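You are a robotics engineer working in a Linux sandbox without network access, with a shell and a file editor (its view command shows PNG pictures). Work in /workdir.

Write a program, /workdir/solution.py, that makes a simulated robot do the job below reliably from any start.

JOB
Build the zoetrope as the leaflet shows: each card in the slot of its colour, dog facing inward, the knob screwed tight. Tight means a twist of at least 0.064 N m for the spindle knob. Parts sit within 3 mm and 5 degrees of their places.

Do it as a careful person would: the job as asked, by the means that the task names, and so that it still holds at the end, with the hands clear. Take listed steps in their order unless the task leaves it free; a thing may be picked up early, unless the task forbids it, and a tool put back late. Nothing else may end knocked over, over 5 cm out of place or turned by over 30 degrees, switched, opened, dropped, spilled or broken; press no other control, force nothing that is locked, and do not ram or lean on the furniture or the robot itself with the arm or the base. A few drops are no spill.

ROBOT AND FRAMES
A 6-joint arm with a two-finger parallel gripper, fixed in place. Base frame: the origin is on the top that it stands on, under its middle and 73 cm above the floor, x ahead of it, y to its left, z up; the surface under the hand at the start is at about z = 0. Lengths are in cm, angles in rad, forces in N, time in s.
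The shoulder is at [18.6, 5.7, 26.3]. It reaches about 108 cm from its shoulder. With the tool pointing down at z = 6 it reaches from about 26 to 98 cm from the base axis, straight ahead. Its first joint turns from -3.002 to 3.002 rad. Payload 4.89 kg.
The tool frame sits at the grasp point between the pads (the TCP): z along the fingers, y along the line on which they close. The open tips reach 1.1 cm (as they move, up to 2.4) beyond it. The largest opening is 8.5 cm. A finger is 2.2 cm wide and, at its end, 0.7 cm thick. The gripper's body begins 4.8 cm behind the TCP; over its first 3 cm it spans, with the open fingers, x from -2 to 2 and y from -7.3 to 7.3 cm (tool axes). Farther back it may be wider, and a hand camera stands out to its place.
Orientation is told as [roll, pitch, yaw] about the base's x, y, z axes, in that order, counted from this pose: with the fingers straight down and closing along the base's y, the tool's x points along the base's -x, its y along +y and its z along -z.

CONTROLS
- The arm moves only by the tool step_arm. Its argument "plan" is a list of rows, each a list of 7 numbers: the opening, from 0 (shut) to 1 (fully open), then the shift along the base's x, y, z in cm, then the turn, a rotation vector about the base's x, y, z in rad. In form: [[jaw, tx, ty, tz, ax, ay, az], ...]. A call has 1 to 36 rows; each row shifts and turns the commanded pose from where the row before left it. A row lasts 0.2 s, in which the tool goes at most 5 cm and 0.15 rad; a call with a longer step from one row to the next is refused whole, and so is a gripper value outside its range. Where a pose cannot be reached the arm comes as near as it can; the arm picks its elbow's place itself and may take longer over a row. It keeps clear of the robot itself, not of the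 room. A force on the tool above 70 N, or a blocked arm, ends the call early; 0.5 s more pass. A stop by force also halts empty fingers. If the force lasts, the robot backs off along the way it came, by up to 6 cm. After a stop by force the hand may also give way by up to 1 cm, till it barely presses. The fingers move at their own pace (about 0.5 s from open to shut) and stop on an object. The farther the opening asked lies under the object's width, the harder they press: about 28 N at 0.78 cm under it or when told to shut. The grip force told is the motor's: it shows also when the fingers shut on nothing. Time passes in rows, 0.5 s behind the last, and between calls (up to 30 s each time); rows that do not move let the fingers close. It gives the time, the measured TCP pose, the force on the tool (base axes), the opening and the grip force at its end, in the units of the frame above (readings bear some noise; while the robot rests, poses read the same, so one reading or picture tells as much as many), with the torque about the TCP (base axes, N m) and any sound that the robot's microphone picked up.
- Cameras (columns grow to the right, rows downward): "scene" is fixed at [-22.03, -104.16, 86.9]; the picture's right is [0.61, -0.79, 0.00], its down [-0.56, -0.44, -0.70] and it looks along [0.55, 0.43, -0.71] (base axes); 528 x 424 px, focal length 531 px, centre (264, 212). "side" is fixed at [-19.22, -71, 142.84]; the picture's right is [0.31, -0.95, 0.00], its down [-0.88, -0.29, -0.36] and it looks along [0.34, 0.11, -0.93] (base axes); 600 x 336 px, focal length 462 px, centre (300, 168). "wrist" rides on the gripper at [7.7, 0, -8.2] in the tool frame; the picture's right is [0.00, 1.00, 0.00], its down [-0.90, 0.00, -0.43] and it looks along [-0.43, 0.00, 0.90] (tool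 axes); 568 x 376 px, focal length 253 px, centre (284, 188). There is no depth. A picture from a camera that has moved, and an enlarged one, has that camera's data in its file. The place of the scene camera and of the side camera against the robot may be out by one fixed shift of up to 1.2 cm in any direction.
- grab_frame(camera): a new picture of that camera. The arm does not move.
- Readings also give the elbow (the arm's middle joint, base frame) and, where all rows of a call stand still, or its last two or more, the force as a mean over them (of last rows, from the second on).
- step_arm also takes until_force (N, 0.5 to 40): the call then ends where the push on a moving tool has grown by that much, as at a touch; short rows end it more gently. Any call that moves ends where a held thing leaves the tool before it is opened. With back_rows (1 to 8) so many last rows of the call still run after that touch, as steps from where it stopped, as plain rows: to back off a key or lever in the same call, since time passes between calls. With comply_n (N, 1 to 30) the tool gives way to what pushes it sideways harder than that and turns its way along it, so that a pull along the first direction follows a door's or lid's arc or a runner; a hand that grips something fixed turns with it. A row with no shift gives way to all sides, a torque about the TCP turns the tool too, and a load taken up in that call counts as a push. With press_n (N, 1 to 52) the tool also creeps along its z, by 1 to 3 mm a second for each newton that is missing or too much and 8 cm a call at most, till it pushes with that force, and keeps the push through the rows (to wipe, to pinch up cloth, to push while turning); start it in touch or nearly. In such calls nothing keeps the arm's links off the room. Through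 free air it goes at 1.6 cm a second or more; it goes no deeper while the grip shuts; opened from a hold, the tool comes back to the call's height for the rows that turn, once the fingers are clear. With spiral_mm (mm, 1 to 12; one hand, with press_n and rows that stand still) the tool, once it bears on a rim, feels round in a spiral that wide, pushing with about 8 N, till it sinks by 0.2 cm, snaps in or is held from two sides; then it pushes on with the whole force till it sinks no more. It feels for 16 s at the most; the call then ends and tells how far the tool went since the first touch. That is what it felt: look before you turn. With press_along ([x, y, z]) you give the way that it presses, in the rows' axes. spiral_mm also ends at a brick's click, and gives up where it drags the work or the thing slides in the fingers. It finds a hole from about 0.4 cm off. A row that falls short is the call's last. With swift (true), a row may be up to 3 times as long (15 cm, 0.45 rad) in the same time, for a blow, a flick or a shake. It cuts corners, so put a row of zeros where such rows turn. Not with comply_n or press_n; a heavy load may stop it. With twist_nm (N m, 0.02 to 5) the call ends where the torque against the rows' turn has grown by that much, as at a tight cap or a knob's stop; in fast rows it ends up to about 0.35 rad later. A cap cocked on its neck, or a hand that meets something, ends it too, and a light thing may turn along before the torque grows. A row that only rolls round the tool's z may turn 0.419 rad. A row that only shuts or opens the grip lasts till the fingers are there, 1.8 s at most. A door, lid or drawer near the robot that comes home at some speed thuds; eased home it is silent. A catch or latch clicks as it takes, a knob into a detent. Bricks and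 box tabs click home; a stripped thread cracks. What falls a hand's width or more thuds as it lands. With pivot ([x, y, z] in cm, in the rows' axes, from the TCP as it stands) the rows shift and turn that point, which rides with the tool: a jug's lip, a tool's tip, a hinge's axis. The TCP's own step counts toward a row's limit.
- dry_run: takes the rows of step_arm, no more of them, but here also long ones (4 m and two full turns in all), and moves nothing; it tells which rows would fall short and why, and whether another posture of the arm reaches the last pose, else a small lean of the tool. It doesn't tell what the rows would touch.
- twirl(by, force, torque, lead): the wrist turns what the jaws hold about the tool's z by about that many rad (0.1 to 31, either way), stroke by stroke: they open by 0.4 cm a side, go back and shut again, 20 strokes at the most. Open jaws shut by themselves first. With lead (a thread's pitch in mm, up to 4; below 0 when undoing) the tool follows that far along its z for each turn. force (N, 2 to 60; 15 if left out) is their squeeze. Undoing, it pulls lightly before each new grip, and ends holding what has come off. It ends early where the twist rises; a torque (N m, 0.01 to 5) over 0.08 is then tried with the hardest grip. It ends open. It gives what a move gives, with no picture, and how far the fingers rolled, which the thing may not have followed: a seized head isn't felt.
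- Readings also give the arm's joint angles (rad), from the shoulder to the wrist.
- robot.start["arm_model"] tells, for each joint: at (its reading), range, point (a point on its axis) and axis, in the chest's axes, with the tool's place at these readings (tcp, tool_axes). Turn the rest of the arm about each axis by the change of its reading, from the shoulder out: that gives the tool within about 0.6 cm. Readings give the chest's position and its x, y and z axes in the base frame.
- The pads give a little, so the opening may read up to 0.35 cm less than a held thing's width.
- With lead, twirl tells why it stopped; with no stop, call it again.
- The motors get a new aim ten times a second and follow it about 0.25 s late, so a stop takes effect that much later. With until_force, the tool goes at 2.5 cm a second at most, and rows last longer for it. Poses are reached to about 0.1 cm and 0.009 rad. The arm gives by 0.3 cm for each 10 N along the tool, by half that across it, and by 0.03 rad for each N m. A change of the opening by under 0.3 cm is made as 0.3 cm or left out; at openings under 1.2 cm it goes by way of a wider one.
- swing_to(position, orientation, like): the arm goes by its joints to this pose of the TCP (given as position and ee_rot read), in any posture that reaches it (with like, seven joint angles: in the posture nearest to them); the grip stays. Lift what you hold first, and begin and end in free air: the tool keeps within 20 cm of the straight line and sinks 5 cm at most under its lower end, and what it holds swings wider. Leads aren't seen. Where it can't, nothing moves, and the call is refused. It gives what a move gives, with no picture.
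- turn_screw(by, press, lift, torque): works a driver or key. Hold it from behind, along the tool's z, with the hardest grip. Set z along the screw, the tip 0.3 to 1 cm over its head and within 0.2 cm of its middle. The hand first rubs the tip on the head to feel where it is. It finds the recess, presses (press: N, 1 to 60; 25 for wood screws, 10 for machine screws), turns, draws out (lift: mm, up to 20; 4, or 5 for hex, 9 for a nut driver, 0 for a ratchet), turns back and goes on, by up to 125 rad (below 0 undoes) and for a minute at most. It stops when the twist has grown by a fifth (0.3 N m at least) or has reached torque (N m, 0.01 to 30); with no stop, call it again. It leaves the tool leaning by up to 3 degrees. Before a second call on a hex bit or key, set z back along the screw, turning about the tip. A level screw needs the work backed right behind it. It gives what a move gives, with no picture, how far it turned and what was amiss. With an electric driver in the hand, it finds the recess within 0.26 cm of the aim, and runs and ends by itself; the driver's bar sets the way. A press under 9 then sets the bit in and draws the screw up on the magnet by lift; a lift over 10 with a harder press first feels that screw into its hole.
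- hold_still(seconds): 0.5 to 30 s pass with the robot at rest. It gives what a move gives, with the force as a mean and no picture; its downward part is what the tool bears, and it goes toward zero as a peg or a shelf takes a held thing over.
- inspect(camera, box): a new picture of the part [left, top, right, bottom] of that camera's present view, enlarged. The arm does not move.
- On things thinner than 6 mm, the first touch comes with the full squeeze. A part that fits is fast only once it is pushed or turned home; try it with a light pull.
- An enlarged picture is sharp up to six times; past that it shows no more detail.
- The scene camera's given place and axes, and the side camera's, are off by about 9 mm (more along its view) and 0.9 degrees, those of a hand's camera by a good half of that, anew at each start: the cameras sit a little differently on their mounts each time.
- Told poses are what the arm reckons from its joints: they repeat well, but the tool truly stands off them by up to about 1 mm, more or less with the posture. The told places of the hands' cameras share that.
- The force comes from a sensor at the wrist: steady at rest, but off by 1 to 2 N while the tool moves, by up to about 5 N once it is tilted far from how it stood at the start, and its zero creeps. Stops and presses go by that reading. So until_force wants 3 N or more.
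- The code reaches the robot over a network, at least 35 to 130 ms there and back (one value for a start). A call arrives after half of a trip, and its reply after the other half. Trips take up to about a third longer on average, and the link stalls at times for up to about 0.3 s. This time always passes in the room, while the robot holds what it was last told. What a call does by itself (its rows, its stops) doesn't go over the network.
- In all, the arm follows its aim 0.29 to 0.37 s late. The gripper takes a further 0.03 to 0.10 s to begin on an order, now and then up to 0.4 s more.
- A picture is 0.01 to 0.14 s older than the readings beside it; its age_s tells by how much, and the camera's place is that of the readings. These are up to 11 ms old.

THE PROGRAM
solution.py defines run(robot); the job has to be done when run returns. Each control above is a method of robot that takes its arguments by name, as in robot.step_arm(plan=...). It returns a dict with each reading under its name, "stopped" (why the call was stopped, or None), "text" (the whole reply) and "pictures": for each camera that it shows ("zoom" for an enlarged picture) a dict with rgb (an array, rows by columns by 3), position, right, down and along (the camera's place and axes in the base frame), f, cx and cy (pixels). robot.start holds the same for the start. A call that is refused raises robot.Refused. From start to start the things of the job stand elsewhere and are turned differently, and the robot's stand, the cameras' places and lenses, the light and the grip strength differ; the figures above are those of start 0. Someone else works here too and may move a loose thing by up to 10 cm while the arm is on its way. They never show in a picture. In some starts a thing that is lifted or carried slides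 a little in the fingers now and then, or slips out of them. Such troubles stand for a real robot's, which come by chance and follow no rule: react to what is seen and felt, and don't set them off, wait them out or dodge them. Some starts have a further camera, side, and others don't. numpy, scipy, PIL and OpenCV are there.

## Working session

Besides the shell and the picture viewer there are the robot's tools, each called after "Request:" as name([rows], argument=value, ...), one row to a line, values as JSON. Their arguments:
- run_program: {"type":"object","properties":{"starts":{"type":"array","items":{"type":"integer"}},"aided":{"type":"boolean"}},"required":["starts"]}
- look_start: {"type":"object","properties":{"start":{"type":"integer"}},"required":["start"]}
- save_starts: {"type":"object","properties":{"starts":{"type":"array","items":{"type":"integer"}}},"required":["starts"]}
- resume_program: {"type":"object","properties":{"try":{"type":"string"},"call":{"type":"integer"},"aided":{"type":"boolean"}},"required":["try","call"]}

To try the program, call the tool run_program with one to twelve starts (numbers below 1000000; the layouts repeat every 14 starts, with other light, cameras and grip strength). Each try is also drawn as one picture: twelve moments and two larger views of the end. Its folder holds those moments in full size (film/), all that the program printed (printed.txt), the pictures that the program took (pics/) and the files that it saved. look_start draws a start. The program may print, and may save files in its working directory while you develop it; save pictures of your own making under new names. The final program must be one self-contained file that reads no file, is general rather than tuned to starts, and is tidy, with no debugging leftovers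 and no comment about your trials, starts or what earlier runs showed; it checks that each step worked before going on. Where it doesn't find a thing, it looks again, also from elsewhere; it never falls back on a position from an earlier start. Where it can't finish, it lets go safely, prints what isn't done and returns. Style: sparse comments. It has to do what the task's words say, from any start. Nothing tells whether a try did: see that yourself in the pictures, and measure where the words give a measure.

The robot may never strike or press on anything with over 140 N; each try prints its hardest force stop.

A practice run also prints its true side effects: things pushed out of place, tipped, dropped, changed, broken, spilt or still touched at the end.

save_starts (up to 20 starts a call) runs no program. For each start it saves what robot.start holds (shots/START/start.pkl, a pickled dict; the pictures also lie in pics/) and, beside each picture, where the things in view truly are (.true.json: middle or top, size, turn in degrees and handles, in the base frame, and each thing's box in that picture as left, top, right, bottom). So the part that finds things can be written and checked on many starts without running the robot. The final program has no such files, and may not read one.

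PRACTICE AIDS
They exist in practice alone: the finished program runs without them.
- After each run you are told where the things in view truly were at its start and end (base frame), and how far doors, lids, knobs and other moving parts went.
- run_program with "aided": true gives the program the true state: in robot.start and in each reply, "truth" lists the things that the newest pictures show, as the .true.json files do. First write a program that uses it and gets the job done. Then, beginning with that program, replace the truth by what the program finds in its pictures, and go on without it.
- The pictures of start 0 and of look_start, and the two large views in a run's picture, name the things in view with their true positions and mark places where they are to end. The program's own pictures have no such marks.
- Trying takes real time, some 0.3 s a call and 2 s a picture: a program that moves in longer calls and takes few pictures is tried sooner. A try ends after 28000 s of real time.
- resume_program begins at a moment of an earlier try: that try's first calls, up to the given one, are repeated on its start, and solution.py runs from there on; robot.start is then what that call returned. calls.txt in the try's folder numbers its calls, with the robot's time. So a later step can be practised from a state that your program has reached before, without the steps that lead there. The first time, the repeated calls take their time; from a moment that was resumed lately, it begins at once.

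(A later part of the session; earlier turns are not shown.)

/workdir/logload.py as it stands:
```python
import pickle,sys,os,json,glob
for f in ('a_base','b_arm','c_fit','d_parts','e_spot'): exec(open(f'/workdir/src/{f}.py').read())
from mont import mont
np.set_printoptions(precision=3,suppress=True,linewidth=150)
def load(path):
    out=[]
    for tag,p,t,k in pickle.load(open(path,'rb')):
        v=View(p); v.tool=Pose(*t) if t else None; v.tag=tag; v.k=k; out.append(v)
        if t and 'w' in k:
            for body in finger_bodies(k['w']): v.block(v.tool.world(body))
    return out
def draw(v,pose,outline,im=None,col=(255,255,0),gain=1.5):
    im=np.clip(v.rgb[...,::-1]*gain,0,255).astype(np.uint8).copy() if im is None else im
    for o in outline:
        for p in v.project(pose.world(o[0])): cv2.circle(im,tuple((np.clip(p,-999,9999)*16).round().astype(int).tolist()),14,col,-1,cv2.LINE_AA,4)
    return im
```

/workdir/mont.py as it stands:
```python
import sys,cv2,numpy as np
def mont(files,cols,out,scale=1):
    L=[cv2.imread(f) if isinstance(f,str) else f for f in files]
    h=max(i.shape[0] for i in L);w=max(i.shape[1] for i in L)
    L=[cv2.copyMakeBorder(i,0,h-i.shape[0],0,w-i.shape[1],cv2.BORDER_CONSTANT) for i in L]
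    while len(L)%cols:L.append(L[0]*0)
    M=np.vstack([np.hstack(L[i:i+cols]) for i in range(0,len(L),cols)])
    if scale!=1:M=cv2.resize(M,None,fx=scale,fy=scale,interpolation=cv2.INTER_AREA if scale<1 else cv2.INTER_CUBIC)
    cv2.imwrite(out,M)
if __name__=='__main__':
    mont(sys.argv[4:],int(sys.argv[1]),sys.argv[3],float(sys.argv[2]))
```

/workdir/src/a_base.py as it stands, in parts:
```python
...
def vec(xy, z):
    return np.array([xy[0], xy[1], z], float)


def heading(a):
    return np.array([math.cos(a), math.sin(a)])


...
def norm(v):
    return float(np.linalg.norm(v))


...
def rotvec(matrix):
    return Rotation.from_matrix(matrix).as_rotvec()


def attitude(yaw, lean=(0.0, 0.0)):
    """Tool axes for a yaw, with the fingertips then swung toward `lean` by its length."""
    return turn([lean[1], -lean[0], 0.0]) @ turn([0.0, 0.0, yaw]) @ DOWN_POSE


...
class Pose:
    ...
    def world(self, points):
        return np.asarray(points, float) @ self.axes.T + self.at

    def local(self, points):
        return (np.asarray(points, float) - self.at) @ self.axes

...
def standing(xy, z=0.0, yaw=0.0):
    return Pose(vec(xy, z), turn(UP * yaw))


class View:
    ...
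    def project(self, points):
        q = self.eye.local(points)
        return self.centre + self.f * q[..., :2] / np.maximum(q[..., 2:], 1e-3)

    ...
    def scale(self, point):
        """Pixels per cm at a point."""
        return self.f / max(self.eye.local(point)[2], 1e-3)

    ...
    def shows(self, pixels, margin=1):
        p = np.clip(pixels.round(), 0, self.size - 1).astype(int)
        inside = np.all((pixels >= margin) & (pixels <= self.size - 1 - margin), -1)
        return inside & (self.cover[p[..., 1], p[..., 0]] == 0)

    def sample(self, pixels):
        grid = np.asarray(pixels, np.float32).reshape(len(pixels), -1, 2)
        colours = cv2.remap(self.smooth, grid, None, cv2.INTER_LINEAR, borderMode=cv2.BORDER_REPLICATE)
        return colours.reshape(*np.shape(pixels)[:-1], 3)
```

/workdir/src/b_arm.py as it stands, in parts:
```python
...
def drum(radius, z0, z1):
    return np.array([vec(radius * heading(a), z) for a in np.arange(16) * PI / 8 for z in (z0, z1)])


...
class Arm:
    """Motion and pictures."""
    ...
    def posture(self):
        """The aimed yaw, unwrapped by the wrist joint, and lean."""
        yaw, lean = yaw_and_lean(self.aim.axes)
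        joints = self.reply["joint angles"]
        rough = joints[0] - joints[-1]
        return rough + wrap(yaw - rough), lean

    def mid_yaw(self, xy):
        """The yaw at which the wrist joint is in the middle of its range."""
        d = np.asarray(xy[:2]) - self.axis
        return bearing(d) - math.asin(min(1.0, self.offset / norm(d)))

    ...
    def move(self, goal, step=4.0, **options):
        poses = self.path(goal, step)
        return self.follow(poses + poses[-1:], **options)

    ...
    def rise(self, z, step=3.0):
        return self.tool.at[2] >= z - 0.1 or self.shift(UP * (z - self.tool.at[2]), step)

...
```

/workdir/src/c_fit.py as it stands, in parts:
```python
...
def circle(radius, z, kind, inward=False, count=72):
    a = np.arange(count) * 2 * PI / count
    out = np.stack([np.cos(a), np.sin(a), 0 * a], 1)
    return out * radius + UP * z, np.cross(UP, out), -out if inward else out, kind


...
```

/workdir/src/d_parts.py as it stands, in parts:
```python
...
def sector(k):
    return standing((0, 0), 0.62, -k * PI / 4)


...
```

View /workdir/pics/m.png

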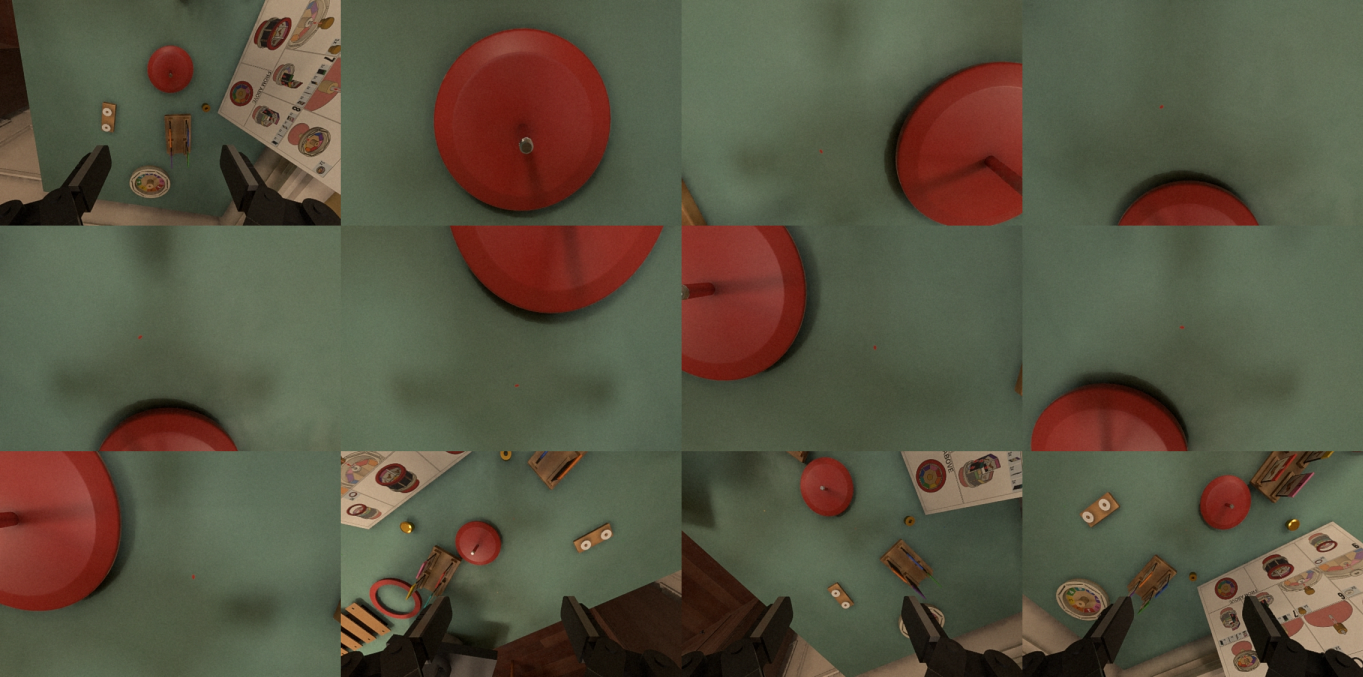

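```bash
cd /workdir && tail -5 runs/014_start22/calls.txt; cat > src/x_t.py <<'EOF'

def run(robot):
    np.set_printoptions(precision=3,suppress=True)
    print(robot.start['text'])
    if 'wrist' not in robot.start['pictures']: robot.start['pictures'].update(robot.grab_frame(camera='wrist')['pictures'])
    a=Arm(robot)
    print(robot.hold_still(seconds=1)['text'])
    g=Pose([3.9,-41.8,26],attitude(a.mid_yaw([3.9,-41.8])))
    print(a.mid_yaw([3.9,-41.8]),a.posture(), a.move(g), a.reply['text'])
    robot.grab_frame(camera='scene')
EOF
cat src/a_base.py src/b_arm.py src/x_t.py > solution.py
```

```text
26 42.4 s step_arm
27 42.5 s grab_frame
28 42.6 s grab_frame
29 42.7 s grab_frame
30 47.4 s step_arm
```

Request:
resume_program(try="014_start22", call=30)

```text
start 22: the program ran to its end; ended at 50 s after 4 calls; force stops 0; side effects: none; picture: runs/015_start22/film.png
truly, at the start (base frame, cm): zoetrope foot middle [11.7, -62.2, 4.1], turned -109.0 degrees; picture card middle [29.5, -45.3, 5.5], turned -92.0 degrees; picture card middle [32.4, -73.0, 5.5], turned -122.0 degrees; picture card middle [34.8, -37.5, 5.5], turned -92.0 degrees; picture card middle [32.5, -82.4, 5.5], turned -122.0 degrees; picture card middle [29.8, -37.3, 5.5], turned -92.0 degrees; picture card middle [36.7, -75.6, 5.5], turned -122.0 degrees; picture card middle [28.2, -79.8, 5.5], turned -122.0 degrees; picture card middle [34.5, -45.5, 5.5], turned -92.0 degrees; slotted turntable middle [22.8, -99.3, 1.4], turned -124.0 degrees; rim ring middle [36.5, -19.6, 0.7], turned 9.0 degrees; bearing collar middle [3.9, -41.8, 0.9], turned 28.0 degrees; nylon washer middle [11.8, -77.7, 2.3], turned 85.0 degrees; nylon washer middle [11.3, -83.3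, 2.3], turned 85.0 degrees; spindle knob middle [23.6, -61.1, 1.2], turned 88.0 degrees; leaflet middle [52.8, -54.9, 13.3], turned -94.0 degrees
truly, at the end (base frame, cm): zoetrope foot middle [11.7, -62.2, 4.1], turned -109.0 degrees; picture card middle [29.5, -45.3, 5.5], turned -92.0 degrees; picture card middle [32.4, -73.0, 5.5], turned -122.0 degrees; picture card middle [34.8, -37.5, 5.5], turned -92.0 degrees; picture card middle [32.5, -82.4, 5.5], turned -122.0 degrees; picture card middle [29.8, -37.3, 5.5], turned -92.0 degrees; picture card middle [36.7, -75.6, 5.5], turned -122.0 degrees; picture card middle [28.2, -79.8, 5.5], turned -122.0 degrees; picture card middle [34.5, -45.5, 5.5], turned -92.0 degrees; slotted turntable middle [22.8, -99.3, 1.4], turned -124.0 degrees; rim ring middle [36.5, -19.6, 0.7], turned 9.0 degrees; bearing collar middle [3.9, -41.8, 0.9], turned 28.0 degrees; nylon washer middle [11.8, -77.7, 2.3], turned 85.0 degrees; nylon washer middle [11.3, -83.3, 2.3], turned 85.0 degrees; spindle knob middle [23.6, -61.1, 1.2], turned 88.0 degrees; card rack middle [32.1, -41.4, 1.5], turned -92.0 degrees
time_s: 47.4
position: [4.55, -43.43, 26.67]
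ee_rot: [0.001, 0.006, -1.738]
wrist_force: [-0.2, -1.3, 0.0]
torque: [0.18, -0.06, 0.0]
width: 8.53
finger_force: 0.0
joint angles: [-1.918, -0.082, 0.0, 2.122, 2.033, 1.569, -0.182]
elbow: [7.79, 3.02, 68.69]
out of reach, approached as far as the arm can: row 20 (row 20: the arm would meet the robot's body; short by 0.7 cm and 0.087 rad)
joints allow a turn about the tool's z of: [3.142, -2.793]
chest position: [0.01, -0.0, 26.31]
chest axes: [[1.0, 0.0, 0.0], [0.0, 1.0, 0.0], [0.0, 0.0, 1.0]]
time_s: 49.1
position: [4.56, -43.44, 26.67]
ee_rot: [0.002, 0.007, -1.737]
wrist_force: [-0.4, -1.3, 0.2]
mean force: [-0.34, -1.26, 0.04]
torque: [0.18, -0.07, 0.0]
width: 8.53
finger_force: 0.1
joint angles: [-1.918, -0.082, 0.0, 2.122, 2.033, 1.571, -0.182]
elbow: [7.79, 3.02, 68.69]
chest position: [0.01, -0.0, 26.31]
chest axes: [[1.0, 0.0, 0.0], [0.0, 1.0, 0.0], [0.0, 0.0, 1.0]]
-1.9464052511091743 (-1.7380030000092497, array([0.002, 0.006])) False time_s: 50.0
position: [4.56, -43.44, 26.67]
ee_rot: [0.002, 0.007, -1.737]
wrist_force: [-0.3, -1.4, 0.0]
torque: [0.18, -0.06, 0.0]
width: 8.53
finger_force: 0.1
joint angles: [-1.918, -0.082, 0.0, 2.122, 2.033, 1.571, -0.182]
elbow: [7.79, 3.02, 68.69]
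out of reach, approached as far as the arm can: row 1 (row 1: the arm would meet the robot's body; short by 0.9 cm and 0.105 rad)
joints allow a turn about the tool's z of: [3.142, -2.793]
chest position: [0.01, -0.0, 26.31]
chest axes: [[1.0, 0.0, 0.0], [0.0, 1.0, 0.0], [0.0, 0.0, 1.0]]
```

```bash
cd /workdir && cat runs/015_start22/printed.txt | cut -c1-260
```

```text
time_s: 47.4
position: [4.55, -43.43, 26.67]
ee_rot: [0.001, 0.006, -1.738]
wrist_force: [-0.2, -1.3, 0.0]
torque: [0.18, -0.06, 0.0]
width: 8.53
finger_force: 0.0
joint angles: [-1.918, -0.082, 0.0, 2.122, 2.033, 1.569, -0.182]
elbow: [7.79, 3.02, 68.69]
out of reach, approached as far as the arm can: row 20 (row 20: the arm would meet the robot's body; short by 0.7 cm and 0.087 rad)
joints allow a turn about the tool's z of: [3.142, -2.793]
chest position: [0.01, -0.0, 26.31]
chest axes: [[1.0, 0.0, 0.0], [0.0, 1.0, 0.0], [0.0, 0.0, 1.0]]
time_s: 49.1
position: [4.56, -43.44, 26.67]
ee_rot: [0.002, 0.007, -1.737]
wrist_force: [-0.4, -1.3, 0.2]
mean force: [-0.34, -1.26, 0.04]
torque: [0.18, -0.07, 0.0]
width: 8.53
finger_force: 0.1
joint angles: [-1.918, -0.082, 0.0, 2.122, 2.033, 1.571, -0.182]
elbow: [7.79, 3.02, 68.69]
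chest position: [0.01, -0.0, 26.31]
chest axes: [[1.0, 0.0, 0.0], [0.0, 1.0, 0.0], [0.0, 0.0, 1.0]]
-1.9464052511091743 (-1.7380030000092497, array([0.002, 0.006])) False time_s: 50.0
position: [4.56, -43.44, 26.67]
ee_rot: [0.002, 0.007, -1.737]
wrist_force: [-0.3, -1.4, 0.0]
torque: [0.18, -0.06, 0.0]
width: 8.53
finger_force: 0.1
joint angles: [-1.918, -0.082, 0.0, 2.122, 2.033, 1.571, -0.182]
elbow: [7.79, 3.02, 68.69]
out of reach, approached as far as the arm can: row 1 (row 1: the arm would meet the robot's body; short by 0.9 cm and 0.105 rad)
joints allow a turn about the tool's z of: [3.142, -2.793]
chest position: [0.01, -0.0, 26.31]
chest axes: [[1.0, 0.0, 0.0], [0.0, 1.0, 0.0], [0.0, 0.0, 1.0]]
```

```bash
cd /workdir && cat > src/x_t.py <<'EOF'

def run(robot):
    np.set_printoptions(precision=3,suppress=True)
    a=Arm(robot); a.rise(34)
    print(robot.start['arm_model'])
    first=True
    for b in (-115,-105,-95,-85,-70,-30,20,50):
        print('bearing',b)
        via=a.axis+heading(math.radians(b))*58
        vp=Pose(vec(via,20),attitude(a.mid_yaw(via)))
        for z in (2.5,8,14,20,26,34):
            line=''
            for r in (24,27,30,34,38,42,46,50):
                xy=a.axis+heading(math.radians(b))*r
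                g=Pose(vec(xy,z),attitude(a.mid_yaw(xy)))
                row=lambda p,q:[1.,*map(float,q.at-p.at),*map(float,rotvec(q.axes@p.axes.T))]
                r_=robot.dry_run(plan=[row(a.aim,vp),row(vp,g)]); t=r_['text']
                bad=t.startswith('would fall short')
                if first and bad: print(r_); first=False
                line+=' X' if bad and 'body' in t else ' x' if bad else ' .'
            print('  z',z,line)
EOF
cat src/a_base.py src/b_arm.py src/x_t.py > solution.py
```

```text
(no output)
```

Request:
run_program(starts=[22], aided=true)

```text
start 22: the program ran to its end; ended at 35 s after 385 calls; force stops 0; side effects: none; picture: runs/016_start22/film.png
truly, at the start (base frame, cm): zoetrope foot middle [11.7, -62.2, 4.1], turned -109.0 degrees; picture card middle [29.5, -45.3, 5.5], turned -92.0 degrees; picture card middle [32.4, -73.0, 5.5], turned -122.0 degrees; picture card middle [34.8, -37.5, 5.5], turned -92.0 degrees; picture card middle [32.5, -82.4, 5.5], turned -122.0 degrees; picture card middle [29.8, -37.3, 5.5], turned -92.0 degrees; picture card middle [36.7, -75.6, 5.5], turned -122.0 degrees; picture card middle [28.2, -79.8, 5.5], turned -122.0 degrees; picture card middle [34.5, -45.5, 5.5], turned -92.0 degrees; slotted turntable middle [22.8, -99.3, 1.4], turned -124.0 degrees; rim ring middle [36.5, -19.6, 0.7], turned 9.0 degrees; bearing collar middle [3.9, -41.8, 0.9], turned 28.0 degrees; nylon washer middle [11.8, -77.7, 2.3], turned 85.0 degrees; nylon washer middle [11.3, -83.3, 2.3], turned 85.0 degrees; spindle knob middle [23.6, -61.1, 1.2], turned 88.0 degrees; leaflet middle [52.8, -54.9, 13.3], turned -94.0 degrees
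truly, at the end (base frame, cm): zoetrope foot middle [11.7, -62.2, 4.1], turned -109.0 degrees; picture card middle [29.5, -45.3, 5.5], turned -92.0 degrees; picture card middle [32.4, -73.0, 5.5], turned -122.0 degrees; picture card middle [34.8, -37.5, 5.5], turned -92.0 degrees; picture card middle [32.5, -82.4, 5.5], turned -122.0 degrees; picture card middle [29.8, -37.3, 5.5], turned -92.0 degrees; picture card middle [36.7, -75.6, 5.5], turned -122.0 degrees; picture card middle [28.2, -79.8, 5.5], turned -122.0 degrees; picture card middle [34.5, -45.5, 5.5], turned -92.0 degrees; slotted turntable middle [22.8, -99.3, 1.4], turned -124.0 degrees; rim ring middle [36.5, -19.6, 0.7], turned 9.0 degrees; bearing collar middle [3.9, -41.8, 0.9], turned 28.0 degrees; nylon washer middle [11.8, -77.7, 2.3], turned 85.0 degrees; nylon washer middle [11.3, -83.3, 2.3], turned 85.0 degrees; spindle knob middle [23.6, -61.1, 1.2], turned 88.0 degrees; leaflet middle [52.8, -54.9, 13.3], turned -94.0 degrees
.8], 'yaw': -122.0, 'tilt': 0, 'foot_top_z': [1.6, 9.4]}, {'name': 'picture card', 'centre': [28.2, -79.8, 5.5], 'size': [5.0, 0.3, 7.8], 'yaw': -122.0, 'tilt': 0, 'foot_top_z': [1.6, 9.4]}, {'name': 'picture card', 'centre': [34.5, -45.5, 5.5], 'size': [5.0, 0.3, 7.8], 'yaw': -92.0, 'tilt': 0, 'foot_top_z': [1.6, 9.4]}, {'name': 'slotted turntable', 'centre': [22.8, -99.3, 1.4], 'size': [15.8, 15.8, 2.8], 'yaw': -124.0, 'tilt': 0, 'foot_top_z': [0.0, 2.8]}, {'name': 'rim ring', 'centre': [36.5, -19.6, 0.7], 'size': [16.2, 16.2, 1.3], 'yaw': 9.0, 'tilt': 0, 'foot_top_z': [0.0, 1.3]}, {'name': 'bearing collar', 'centre': [3.9, -41.8, 0.9], 'size': [2.4, 2.4, 1.8], 'yaw': 28.0, 'tilt': 0, 'foot_top_z': [0.0, 1.8]}, {'name': 'nylon washer', 'centre': [11.8, -77.7, 2.3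], 'size': [2.6, 2.6, 0.3], 'yaw': 85.0, 'tilt': 0, 'foot_top_z': [2.1, 2.4]}, {'name': 'nylon washer', 'centre': [11.3, -83.3, 2.3], 'size': [2.6, 2.6, 0.3], 'yaw': 85.0, 'tilt': 0, 'foot_top_z': [2.1, 2.4]}, {'name': 'spindle knob', 'centre': [23.6, -61.1, 1.2], 'size': [3.0, 3.0, 2.4], 'yaw': 88.0, 'tilt': 0, 'foot_top_z': [0.0, 2.4]}, {'name': 'leaflet', 'centre': [52.8, -54.9, 13.3], 'size': [42.0, 19.3, 26.5], 'yaw': -94.0, 'tilt': 0, 'foot_top_z': [0.0, 26.5]}], 'pictures': {}}
  z 2.5  X X X X X X X X
  z 8  X X X X X X X X
  z 14  X X X X X X X X
  z 20  X X X X X X X X
  z 26  X X X X X X X X
  z 34  X X X X X X X X
bearing -105
  z 2.5  X X X X X X X X
  z 8  X X X X X X X X
  z 14  X X X X X X X X
  z 20  X X X X X X X X
  z 26  X X X X X X X X
  z 34  X X X X X X X X
bearing -95
  z 2.5  X X X X X X X X
  z 8  X X X X X X X X
  z 14  X X X X X X . .
  z 20  X X X X X X . .
  z 26  X X X X X X . .
  z 34  X X X X X X . .
bearing -85
  z 2.5  X X X X . . . .
  z 8  X X X X . . . .
  z 14  X X X X . . . .
  z 20  X X X X . . . .
  z 26  X X X . . . . .
  z 34  X X X . . . . .
bearing -70
  z 2.5  X X . . . . . .
  z 8  X . . . . . . .
  z 14  . . . . . . . .
  z 20  . . . . . . . .
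  z 26  . . . . . . . .
  z 34  . . . . . . . .
bearing -30
  z 2.5  X X . . . . . .
  z 8  X . . . . . . .
  z 14  . . . . . . . .
  z 20  . . . . . . . .
  z 26  . . . . . . . .
  z 34  . . . . . . . .
bearing 20
  z 2.5  X X . . . . . .
  z 8  X . . . . . . .
  z 14  . . . . . . . .
  z 20  . . . . . . . .
  z 26  . . . . . . . .
  z 34  . . . . . . . .
bearing 50
  z 2.5  X X . . . . . .
  z 8  X X . . . . . .
  z 14  . . . . . . . .
  z 20  . . . . . . . .
  z 26  . . . . . . . .
  z 34  . . . . . . . .
```

```bash
cd /workdir && cat runs/016_start22/printed.txt | cut -c1-900
```

```text
{'at': [-1.14075, 0.15202, 0.0, 1.7764, 1.92876, 1.57219, -1.14302], 'range': [[-2.96706, 2.96706], [-1.65806, 1.95477], [0.0, 0.0], [0.03491, 2.86234], [-1.15192, 4.76475], [-2.96706, 2.96706], [-3.05433, 3.05433]], 'point': [[6.0, 0.0, 0.0], [18.54, 5.75, 0.0], [18.54, 5.75, 0.0], [9.32, -5.55, 42.01], [24.63, -38.93, 28.3], [36.17, -33.64, 28.3], [40.33, -42.74, 18.3]], 'axis': [[0.0, 0.0, 1.0], [0.9089, 0.4169, 0.0], [0.0, 0.0, 0.0], [0.9089, 0.4169, 0.0], [-0.9089, -0.4169, 0.0], [-0.4169, 0.9089, -0.0005], [-0.0011, -0.0011, -1.0]], 'slides': [False, False, False, False, False, False, False], 'tcp': [40.32, -42.75, 4.1], 'tool_axes': [[-1.0, -0.0022, 0.0011], [-0.0022, 1.0, -0.0011], [-0.0011, -0.0011, -1.0]]}
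bearing -115
{'stopped': None, 'text': "would fall short: row 1, 2 (row 1: the arm would meet the robot's body; short by 17.2 cm and 0.628 rad; no clear posture reaches the last pose from here)", 'would fall short': "row 1, 2 (row 1: the arm would meet the robot's body; short by 17.2 cm and 0.628 rad; no clear posture reaches the last pose from here)", 'truth': [{'name': 'zoetrope foot', 'centre': [11.7, -62.2, 4.1], 'size': [12.8, 12.8, 8.2], 'yaw': -109.0, 'tilt': 0, 'foot_top_z': [0.0, 8.2]}, {'name': 'picture card', 'centre': [29.5, -45.3, 5.5], 'size': [5.0, 0.3, 7.8], 'yaw': -92.0, 'tilt': 0, 'foot_top_z': [1.6, 9.4]}, {'name': 'picture card', 'centre': [32.4, -73.0, 5.5], 'size': [5.0, 0.3, 7.8], 'yaw': -122.0, 'tilt': 0, 'foot_top_z': [1.6, 9.4]}, {'name': 'picture card', 'centre': [34.8, -37.5, 5.5], 'size': [5.0, 0.3, 7.8], 'yaw': -92.0, 'tilt': 0, 'foot_top_z': [1.6, 9.4]}, {'name': 'pictu
  z 2.5  X X X X X X X X
  z 8  X X X X X X X X
  z 14  X X X X X X X X
  z 20  X X X X X X X X
  z 26  X X X X X X X X
  z 34  X X X X X X X X
bearing -105
  z 2.5  X X X X X X X X
  z 8  X X X X X X X X
  z 14  X X X X X X X X
  z 20  X X X X X X X X
  z 26  X X X X X X X X
  z 34  X X X X X X X X
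bearing -95
  z 2.5  X X X X X X X X
  z 8  X X X X X X X X
  z 14  X X X X X X . .
  z 20  X X X X X X . .
  z 26  X X X X X X . .
  z 34  X X X X X X . .
bearing -85
  z 2.5  X X X X . . . .
  z 8  X X X X . . . .
  z 14  X X X X . . . .
  z 20  X X X X . . . .
  z 26  X X X . . . . .
  z 34  X X X . . . . .
bearing -70
  z 2.5  X X . . . . . .
  z 8  X . . . . . . .
  z 14  . . . . . . . .
  z 20  . . . . . . . .
  z 26  . . . . . . . .
  z 34  . . . . . . . .
bearing -30
  z 2.5  X X . . . . . .
  z 8  X . . . . . . .
  z 14  . . . . . . . .
  z 20  . . . . . . . .
  z 26  . . . . . . . .
  z 34  . . . . . . . .
bearing 20
  z 2.5  X X . . . . . .
  z 8  X . . . . . . .
  z 14  . . . . . . . .
  z 20  . . . . . . . .
  z 26  . . . . . . . .
  z 34  . . . . . . . .
bearing 50
  z 2.5  X X . . . . . .
  z 8  X X . . . . . .
  z 14  . . . . . . . .
  z 20  . . . . . . . .
  z 26  . . . . . . . .
  z 34  . . . . . . . .
```

```bash
cd /workdir && cat > t1.py <<'EOF'
from logload import *
L=[]
for s in sys.argv[1:]:
    V=load(glob.glob(f'runs/01[34]_start{s}/log.pkl')[0])
    L+=[np.clip(v.rgb[...,::-1]*1.3,0,255).astype(np.uint8) for v in V if v.tag not in('scene','side')]
mont(L,4,'pics/m.png',.75)
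EOF
python t1.py 21
```

```text
(no output)
```

View /workdir/pics/m.png

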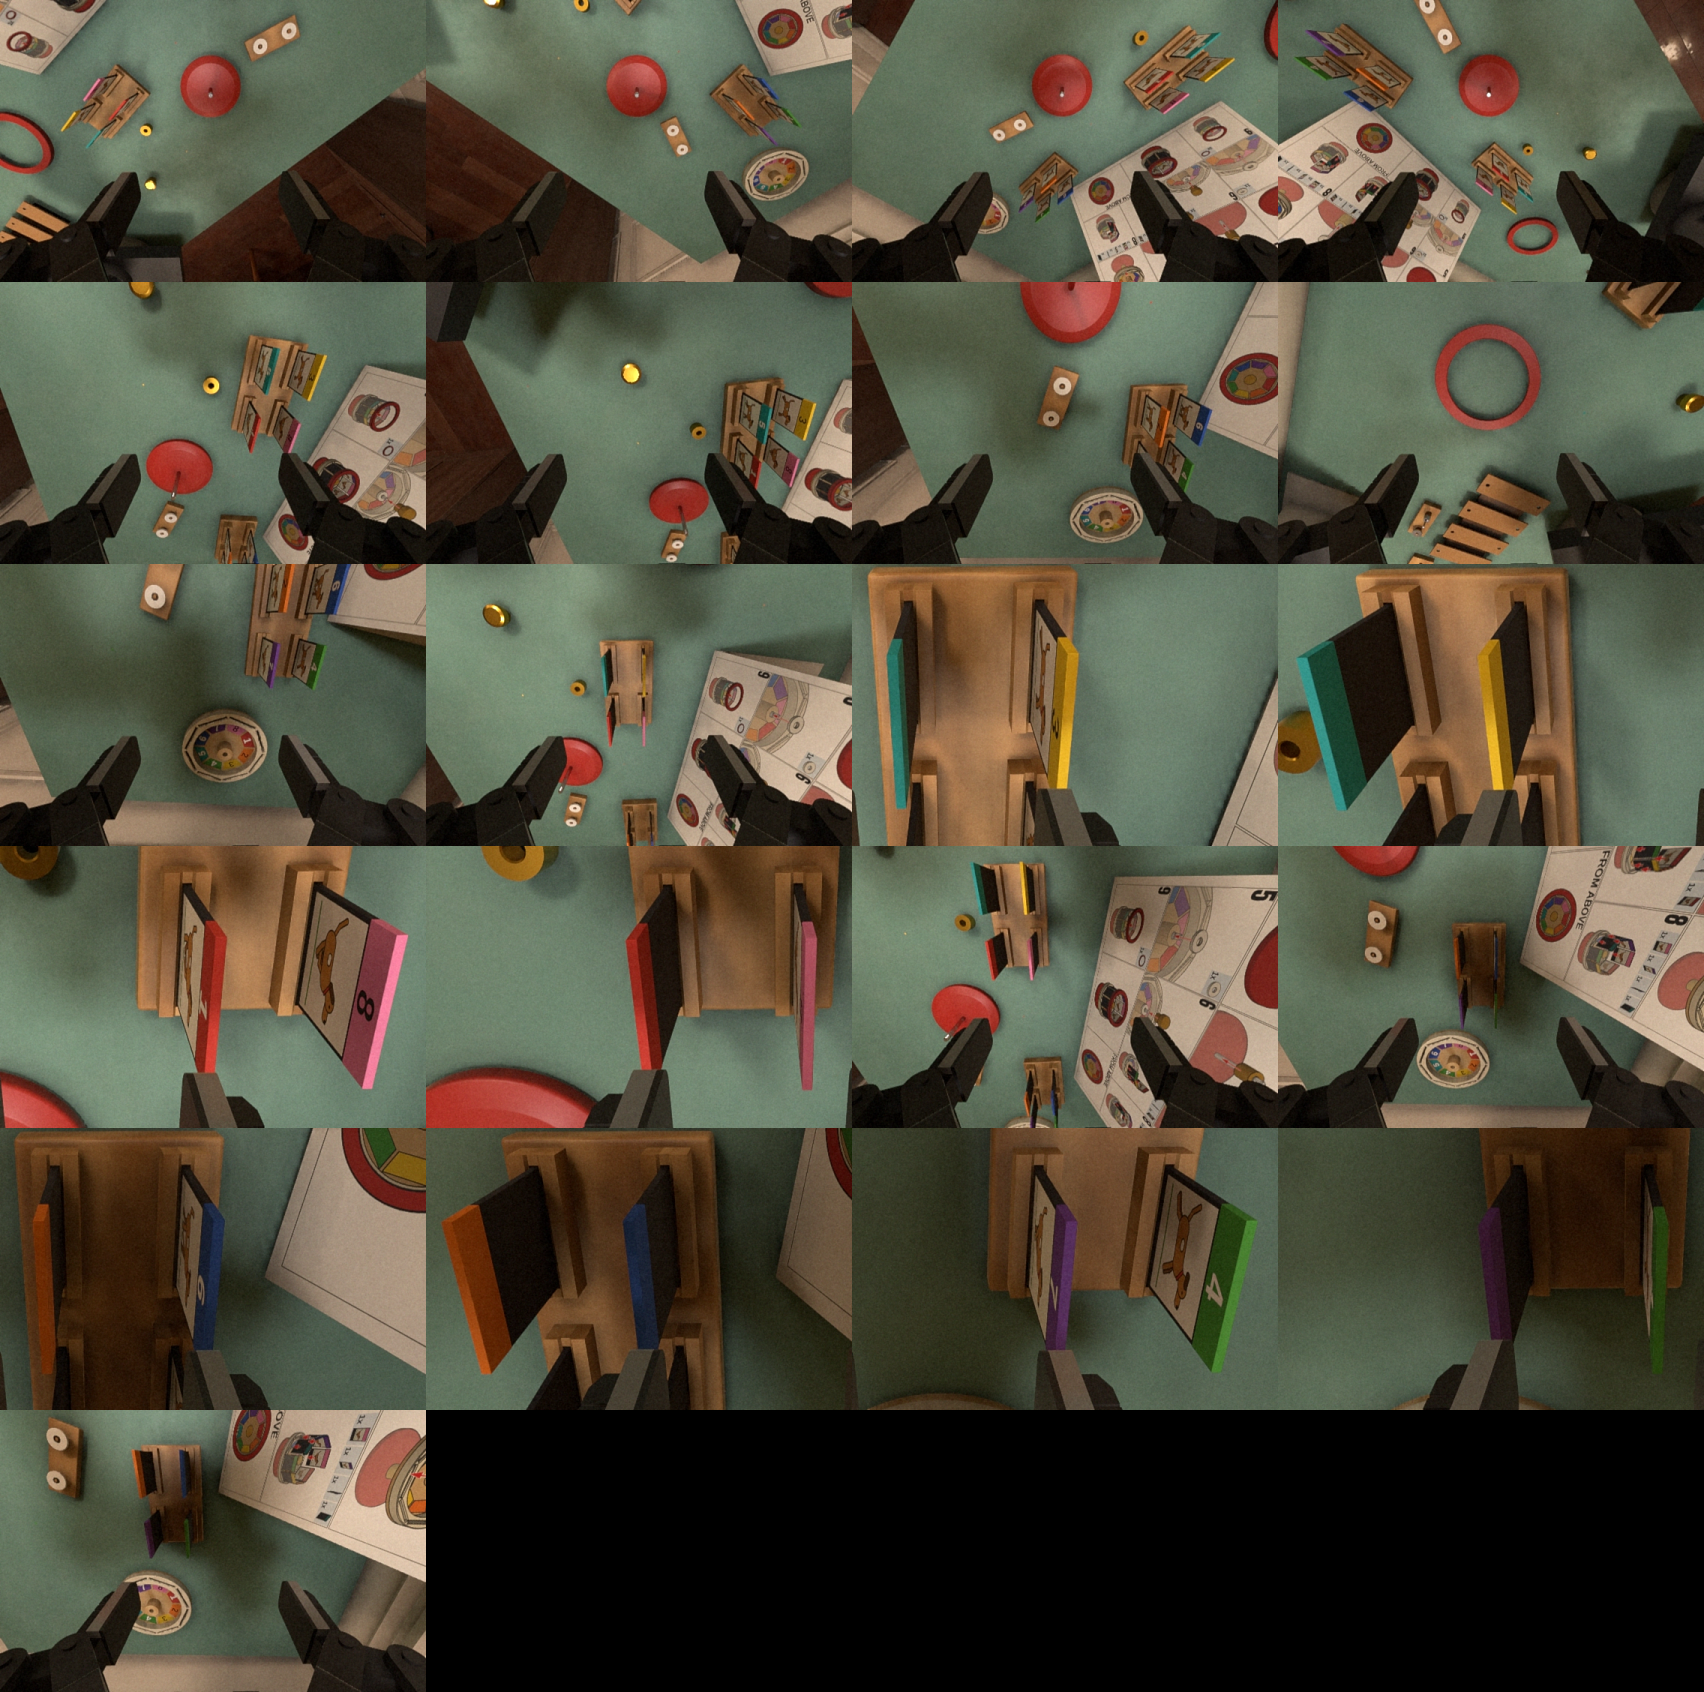

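```bash
cd /workdir && cat > data.py <<'EOF'
from logload import *
def layout(s):
    best={}
    for k in range(s%14,54,14):
        for f in glob.glob(f'/workdir/shots/{k}/pics/*.true.json'):
            T=json.load(open(f))['things']
            for n in {t['name'] for t in T}:
                L=[t for t in T if t['name']==n]
                if len(L)>len(best.get(n,[])): best[n]=L
    return best
def dataset():
    for f in sorted(glob.glob('/workdir/runs/01[34]_start*/log.pkl')):
        s=int(f.split('start')[1].split('/')[0]); T=layout(s)
        if s==18: T['zoetrope foot'][0]['centre']=[49.5,-8.4,4.1]
        V=load(f)
        if s==18: V=[v for v in V]
        yield s,T,V
def cardpose(t): return standing(t['centre'],1.6,math.radians(t['yaw']+180))
EOF
cat > col.py <<'EOF'
from data import *
rows={}
def add(n,v,pts,s):
    px=v.project(pts)
    if v.shows(px).all():
        c=np.log(np.median(v.sample(px),0)+4); rows.setdefault(n,[]).append([c[0]-c[1],c[2]-c[1],c[1],s])
for s,T,V in dataset():
    print(s,len(T['picture card']),end='; ')
    for v in V:
        if v.tool is None: continue
        for k,t in enumerate(T['picture card']):
            p=cardpose(t)
            if v.scale(p.at)>11 and v.eye.local(p.at)[2]>0: add(f'card{k+1}',v,p.world([[x,0,7.8] for x in np.linspace(-2,2,9)]),s)
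            e=p.local(v.eye.at)
            if abs(e[1])>.25*e[2] and v.scale(p.at)>6 and v.eye.local(p.at)[2]>0: add(f'face{k+1}',v,p.world([[x,.15*np.sign(e[1]),7.2] for x in (-2,-1.5,-1,1,1.5,2)]),s)
        if v.tag=='survey':
            add('table',v,standing(T['zoetrope foot'][0]['centre']).world(drum(8,0,0)),s)
            add('foot',v,standing(T['zoetrope foot'][0]['centre']).world(drum(4,1.2,1.2)),s)
        for t in T['nylon washer']:
            if norm(v.eye.at[:2]-t['centre'][:2])<25: add('washer',v,standing(t['centre']).world(drum(.9,2.4,2.4)),s); add('wood',v,standing(t['centre']).world(drum(1.7,1.2,1.2)),s)
        for n,z in(('bearing collar',1.8),('spindle knob',2.3)):
            t=T[n][0]
            if norm(v.eye.at[:2]-t['centre'][:2])<25: add(n,v,standing(t['centre']).world(drum(.85,z,z)),s)
        t=T['slotted turntable'][0]; p=standing(t['centre'],0,math.radians(t['yaw']+90))
        if v.tag=='slotted turntable':
            add('rim',v,p.world(drum(7.5,2,2)),s)
            for k in range(8): add(f'sector{k+1}',v,(p*sector(k)).world([[x,y,0] for x in (4.2,4.6) for y in (-1.1,1.1)]),s)
        t=T['rim ring'][0]
        if norm(v.eye.at[:2]-t['centre'][:2])<35: add('ring',v,standing(t['centre']).world(drum(7.2,1.3,1.3)),s)
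print()
im=np.full((900,1000,3),255,np.uint8)
P=lambda a,b:(int(450+a*270),int(300-b*270))
for a in np.arange(-1.5,2.1,.5): cv2.line(im,P(a,-3),P(a,2),(220,)*3); cv2.line(im,P(-2,a-1),P(3,a-1),(220,)*3)
for n in sorted(rows):
    x=np.array(rows[n]); print(f'{n:16}',len(x),np.round(np.percentile(x[:,:3],[3,50,97],axis=0).T,2).tolist())
    m=np.exp([np.median(x[:,0]),0,np.median(x[:,1])]); m=(m/m.max()*220)[::-1].tolist()
    for a,b,_,_ in x: cv2.circle(im,P(a,b),3 if 'sector' in n else 2,m,1 if 'sector' in n else -1)
    cv2.putText(im,n,P(*np.median(x[:,:2],0)),0,.4,(0,0,0))
cv2.imwrite('pics/m.png',im)
EOF
python col.py
```

```text
14 8; 15 8; 16 8; 17 8; 18 8; 19 8; 20 8; 21 8; 22 8; 23 8; 24 8; 25 8; 26 8; 27 8; 
bearing collar   79 [[-0.04, 0.31, 0.47], [-1.62, -1.05, -0.41], [3.81, 4.49, 5.36]]
card1            2 [[1.1, 1.14, 1.18], [-0.34, -0.3, -0.27], [3.79, 3.91, 4.04]]
card2            26 [[0.63, 0.77, 0.87], [-1.69, -1.33, -0.96], [3.51, 4.06, 4.6]]
card3            3 [[-0.06, 0.23, 0.29], [-1.88, -1.57, -0.36], [4.0, 4.75, 5.03]]
card4            24 [[-0.57, -0.5, -0.1], [-1.43, -0.97, -0.39], [3.87, 4.44, 4.94]]
card5            24 [[-0.97, -0.94, -0.45], [-0.38, -0.1, -0.04], [3.65, 4.79, 5.12]]
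card7            2 [[0.64, 0.69, 0.73], [0.45, 0.49, 0.52], [3.13, 3.25, 3.38]]
card8            24 [[-0.14, 0.62, 0.72], [-0.21, 0.13, 0.22], [4.13, 4.55, 4.91]]
face1            36 [[0.6, 1.22, 1.4], [-0.64, -0.44, -0.25], [2.93, 3.34, 4.06]]
face2            53 [[0.32, 0.75, 0.86], [-1.65, -1.46, -0.47], [2.76, 3.78, 4.27]]
face3            25 [[0.22, 0.29, 0.35], [-2.21, -1.84, -1.07], [4.07, 4.47, 4.83]]
face4            39 [[-0.57, -0.52, -0.28], [-1.32, -1.12, -0.71], [3.75, 4.07, 4.64]]
face5            44 [[-1.12, -0.87, 0.18], [-0.39, -0.3, -0.1], [3.28, 4.08, 4.73]]
face6            31 [[-0.42, -0.35, -0.01], [0.12, 0.46, 0.53], [3.29, 3.66, 4.12]]
face7            38 [[0.41, 0.57, 0.71], [-0.18, 0.56, 0.65], [2.86, 3.35, 4.04]]
face8            28 [[0.2, 0.68, 0.79], [-0.1, 0.1, 0.16], [3.68, 4.07, 4.52]]
foot             56 [[0.75, 0.91, 1.08], [-0.29, -0.18, -0.09], [3.63, 3.89, 4.47]]
rim              13 [[0.13, 0.17, 0.23], [-0.37, -0.31, -0.23], [4.18, 4.58, 4.98]]
ring             19 [[0.63, 0.87, 1.17], [-0.26, -0.19, -0.12], [3.73, 3.98, 4.35]]
sector1          13 [[0.67, 1.22, 1.43], [-0.77, -0.51, -0.23], [2.42, 3.19, 3.91]]
sector2          13 [[0.67, 0.77, 1.03], [-1.52, -1.22, -0.9], [3.08, 3.66, 4.32]]
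sector3          13 [[0.25, 0.31, 0.46], [-2.03, -1.54, -0.95], [3.66, 4.09, 4.76]]
sector4          13 [[-0.49, -0.41, 0.12], [-1.31, -1.09, -0.78], [3.61, 3.88, 4.49]]
sector5          13 [[-0.84, -0.78, -0.05], [-0.48, -0.23, -0.13], [3.34, 3.99, 4.19]]
sector6          13 [[-0.31, -0.19, 0.14], [-0.09, 0.35, 0.48], [2.79, 3.46, 3.91]]
sector7          13 [[0.37, 0.61, 0.75], [0.15, 0.47, 0.6], [2.67, 3.15, 3.96]]
sector8          13 [[0.58, 0.7, 0.8], [-0.17, 0.03, 0.19], [3.33, 3.79, 4.39]]
spindle knob     70 [[0.09, 0.35, 0.44], [-1.64, -1.16, -0.77], [4.12, 4.49, 5.44]]
table            55 [[-0.19, -0.15, -0.07], [-0.25, -0.2, -0.14], [4.32, 4.54, 4.98]]
washer           130 [[0.06, 0.11, 0.35], [-0.42, -0.17, -0.09], [4.59, 5.07, 5.45]]
wood             128 [[0.25, 0.33, 0.41], [-0.66, -0.48, -0.34], [4.08, 4.56, 4.95]]
```

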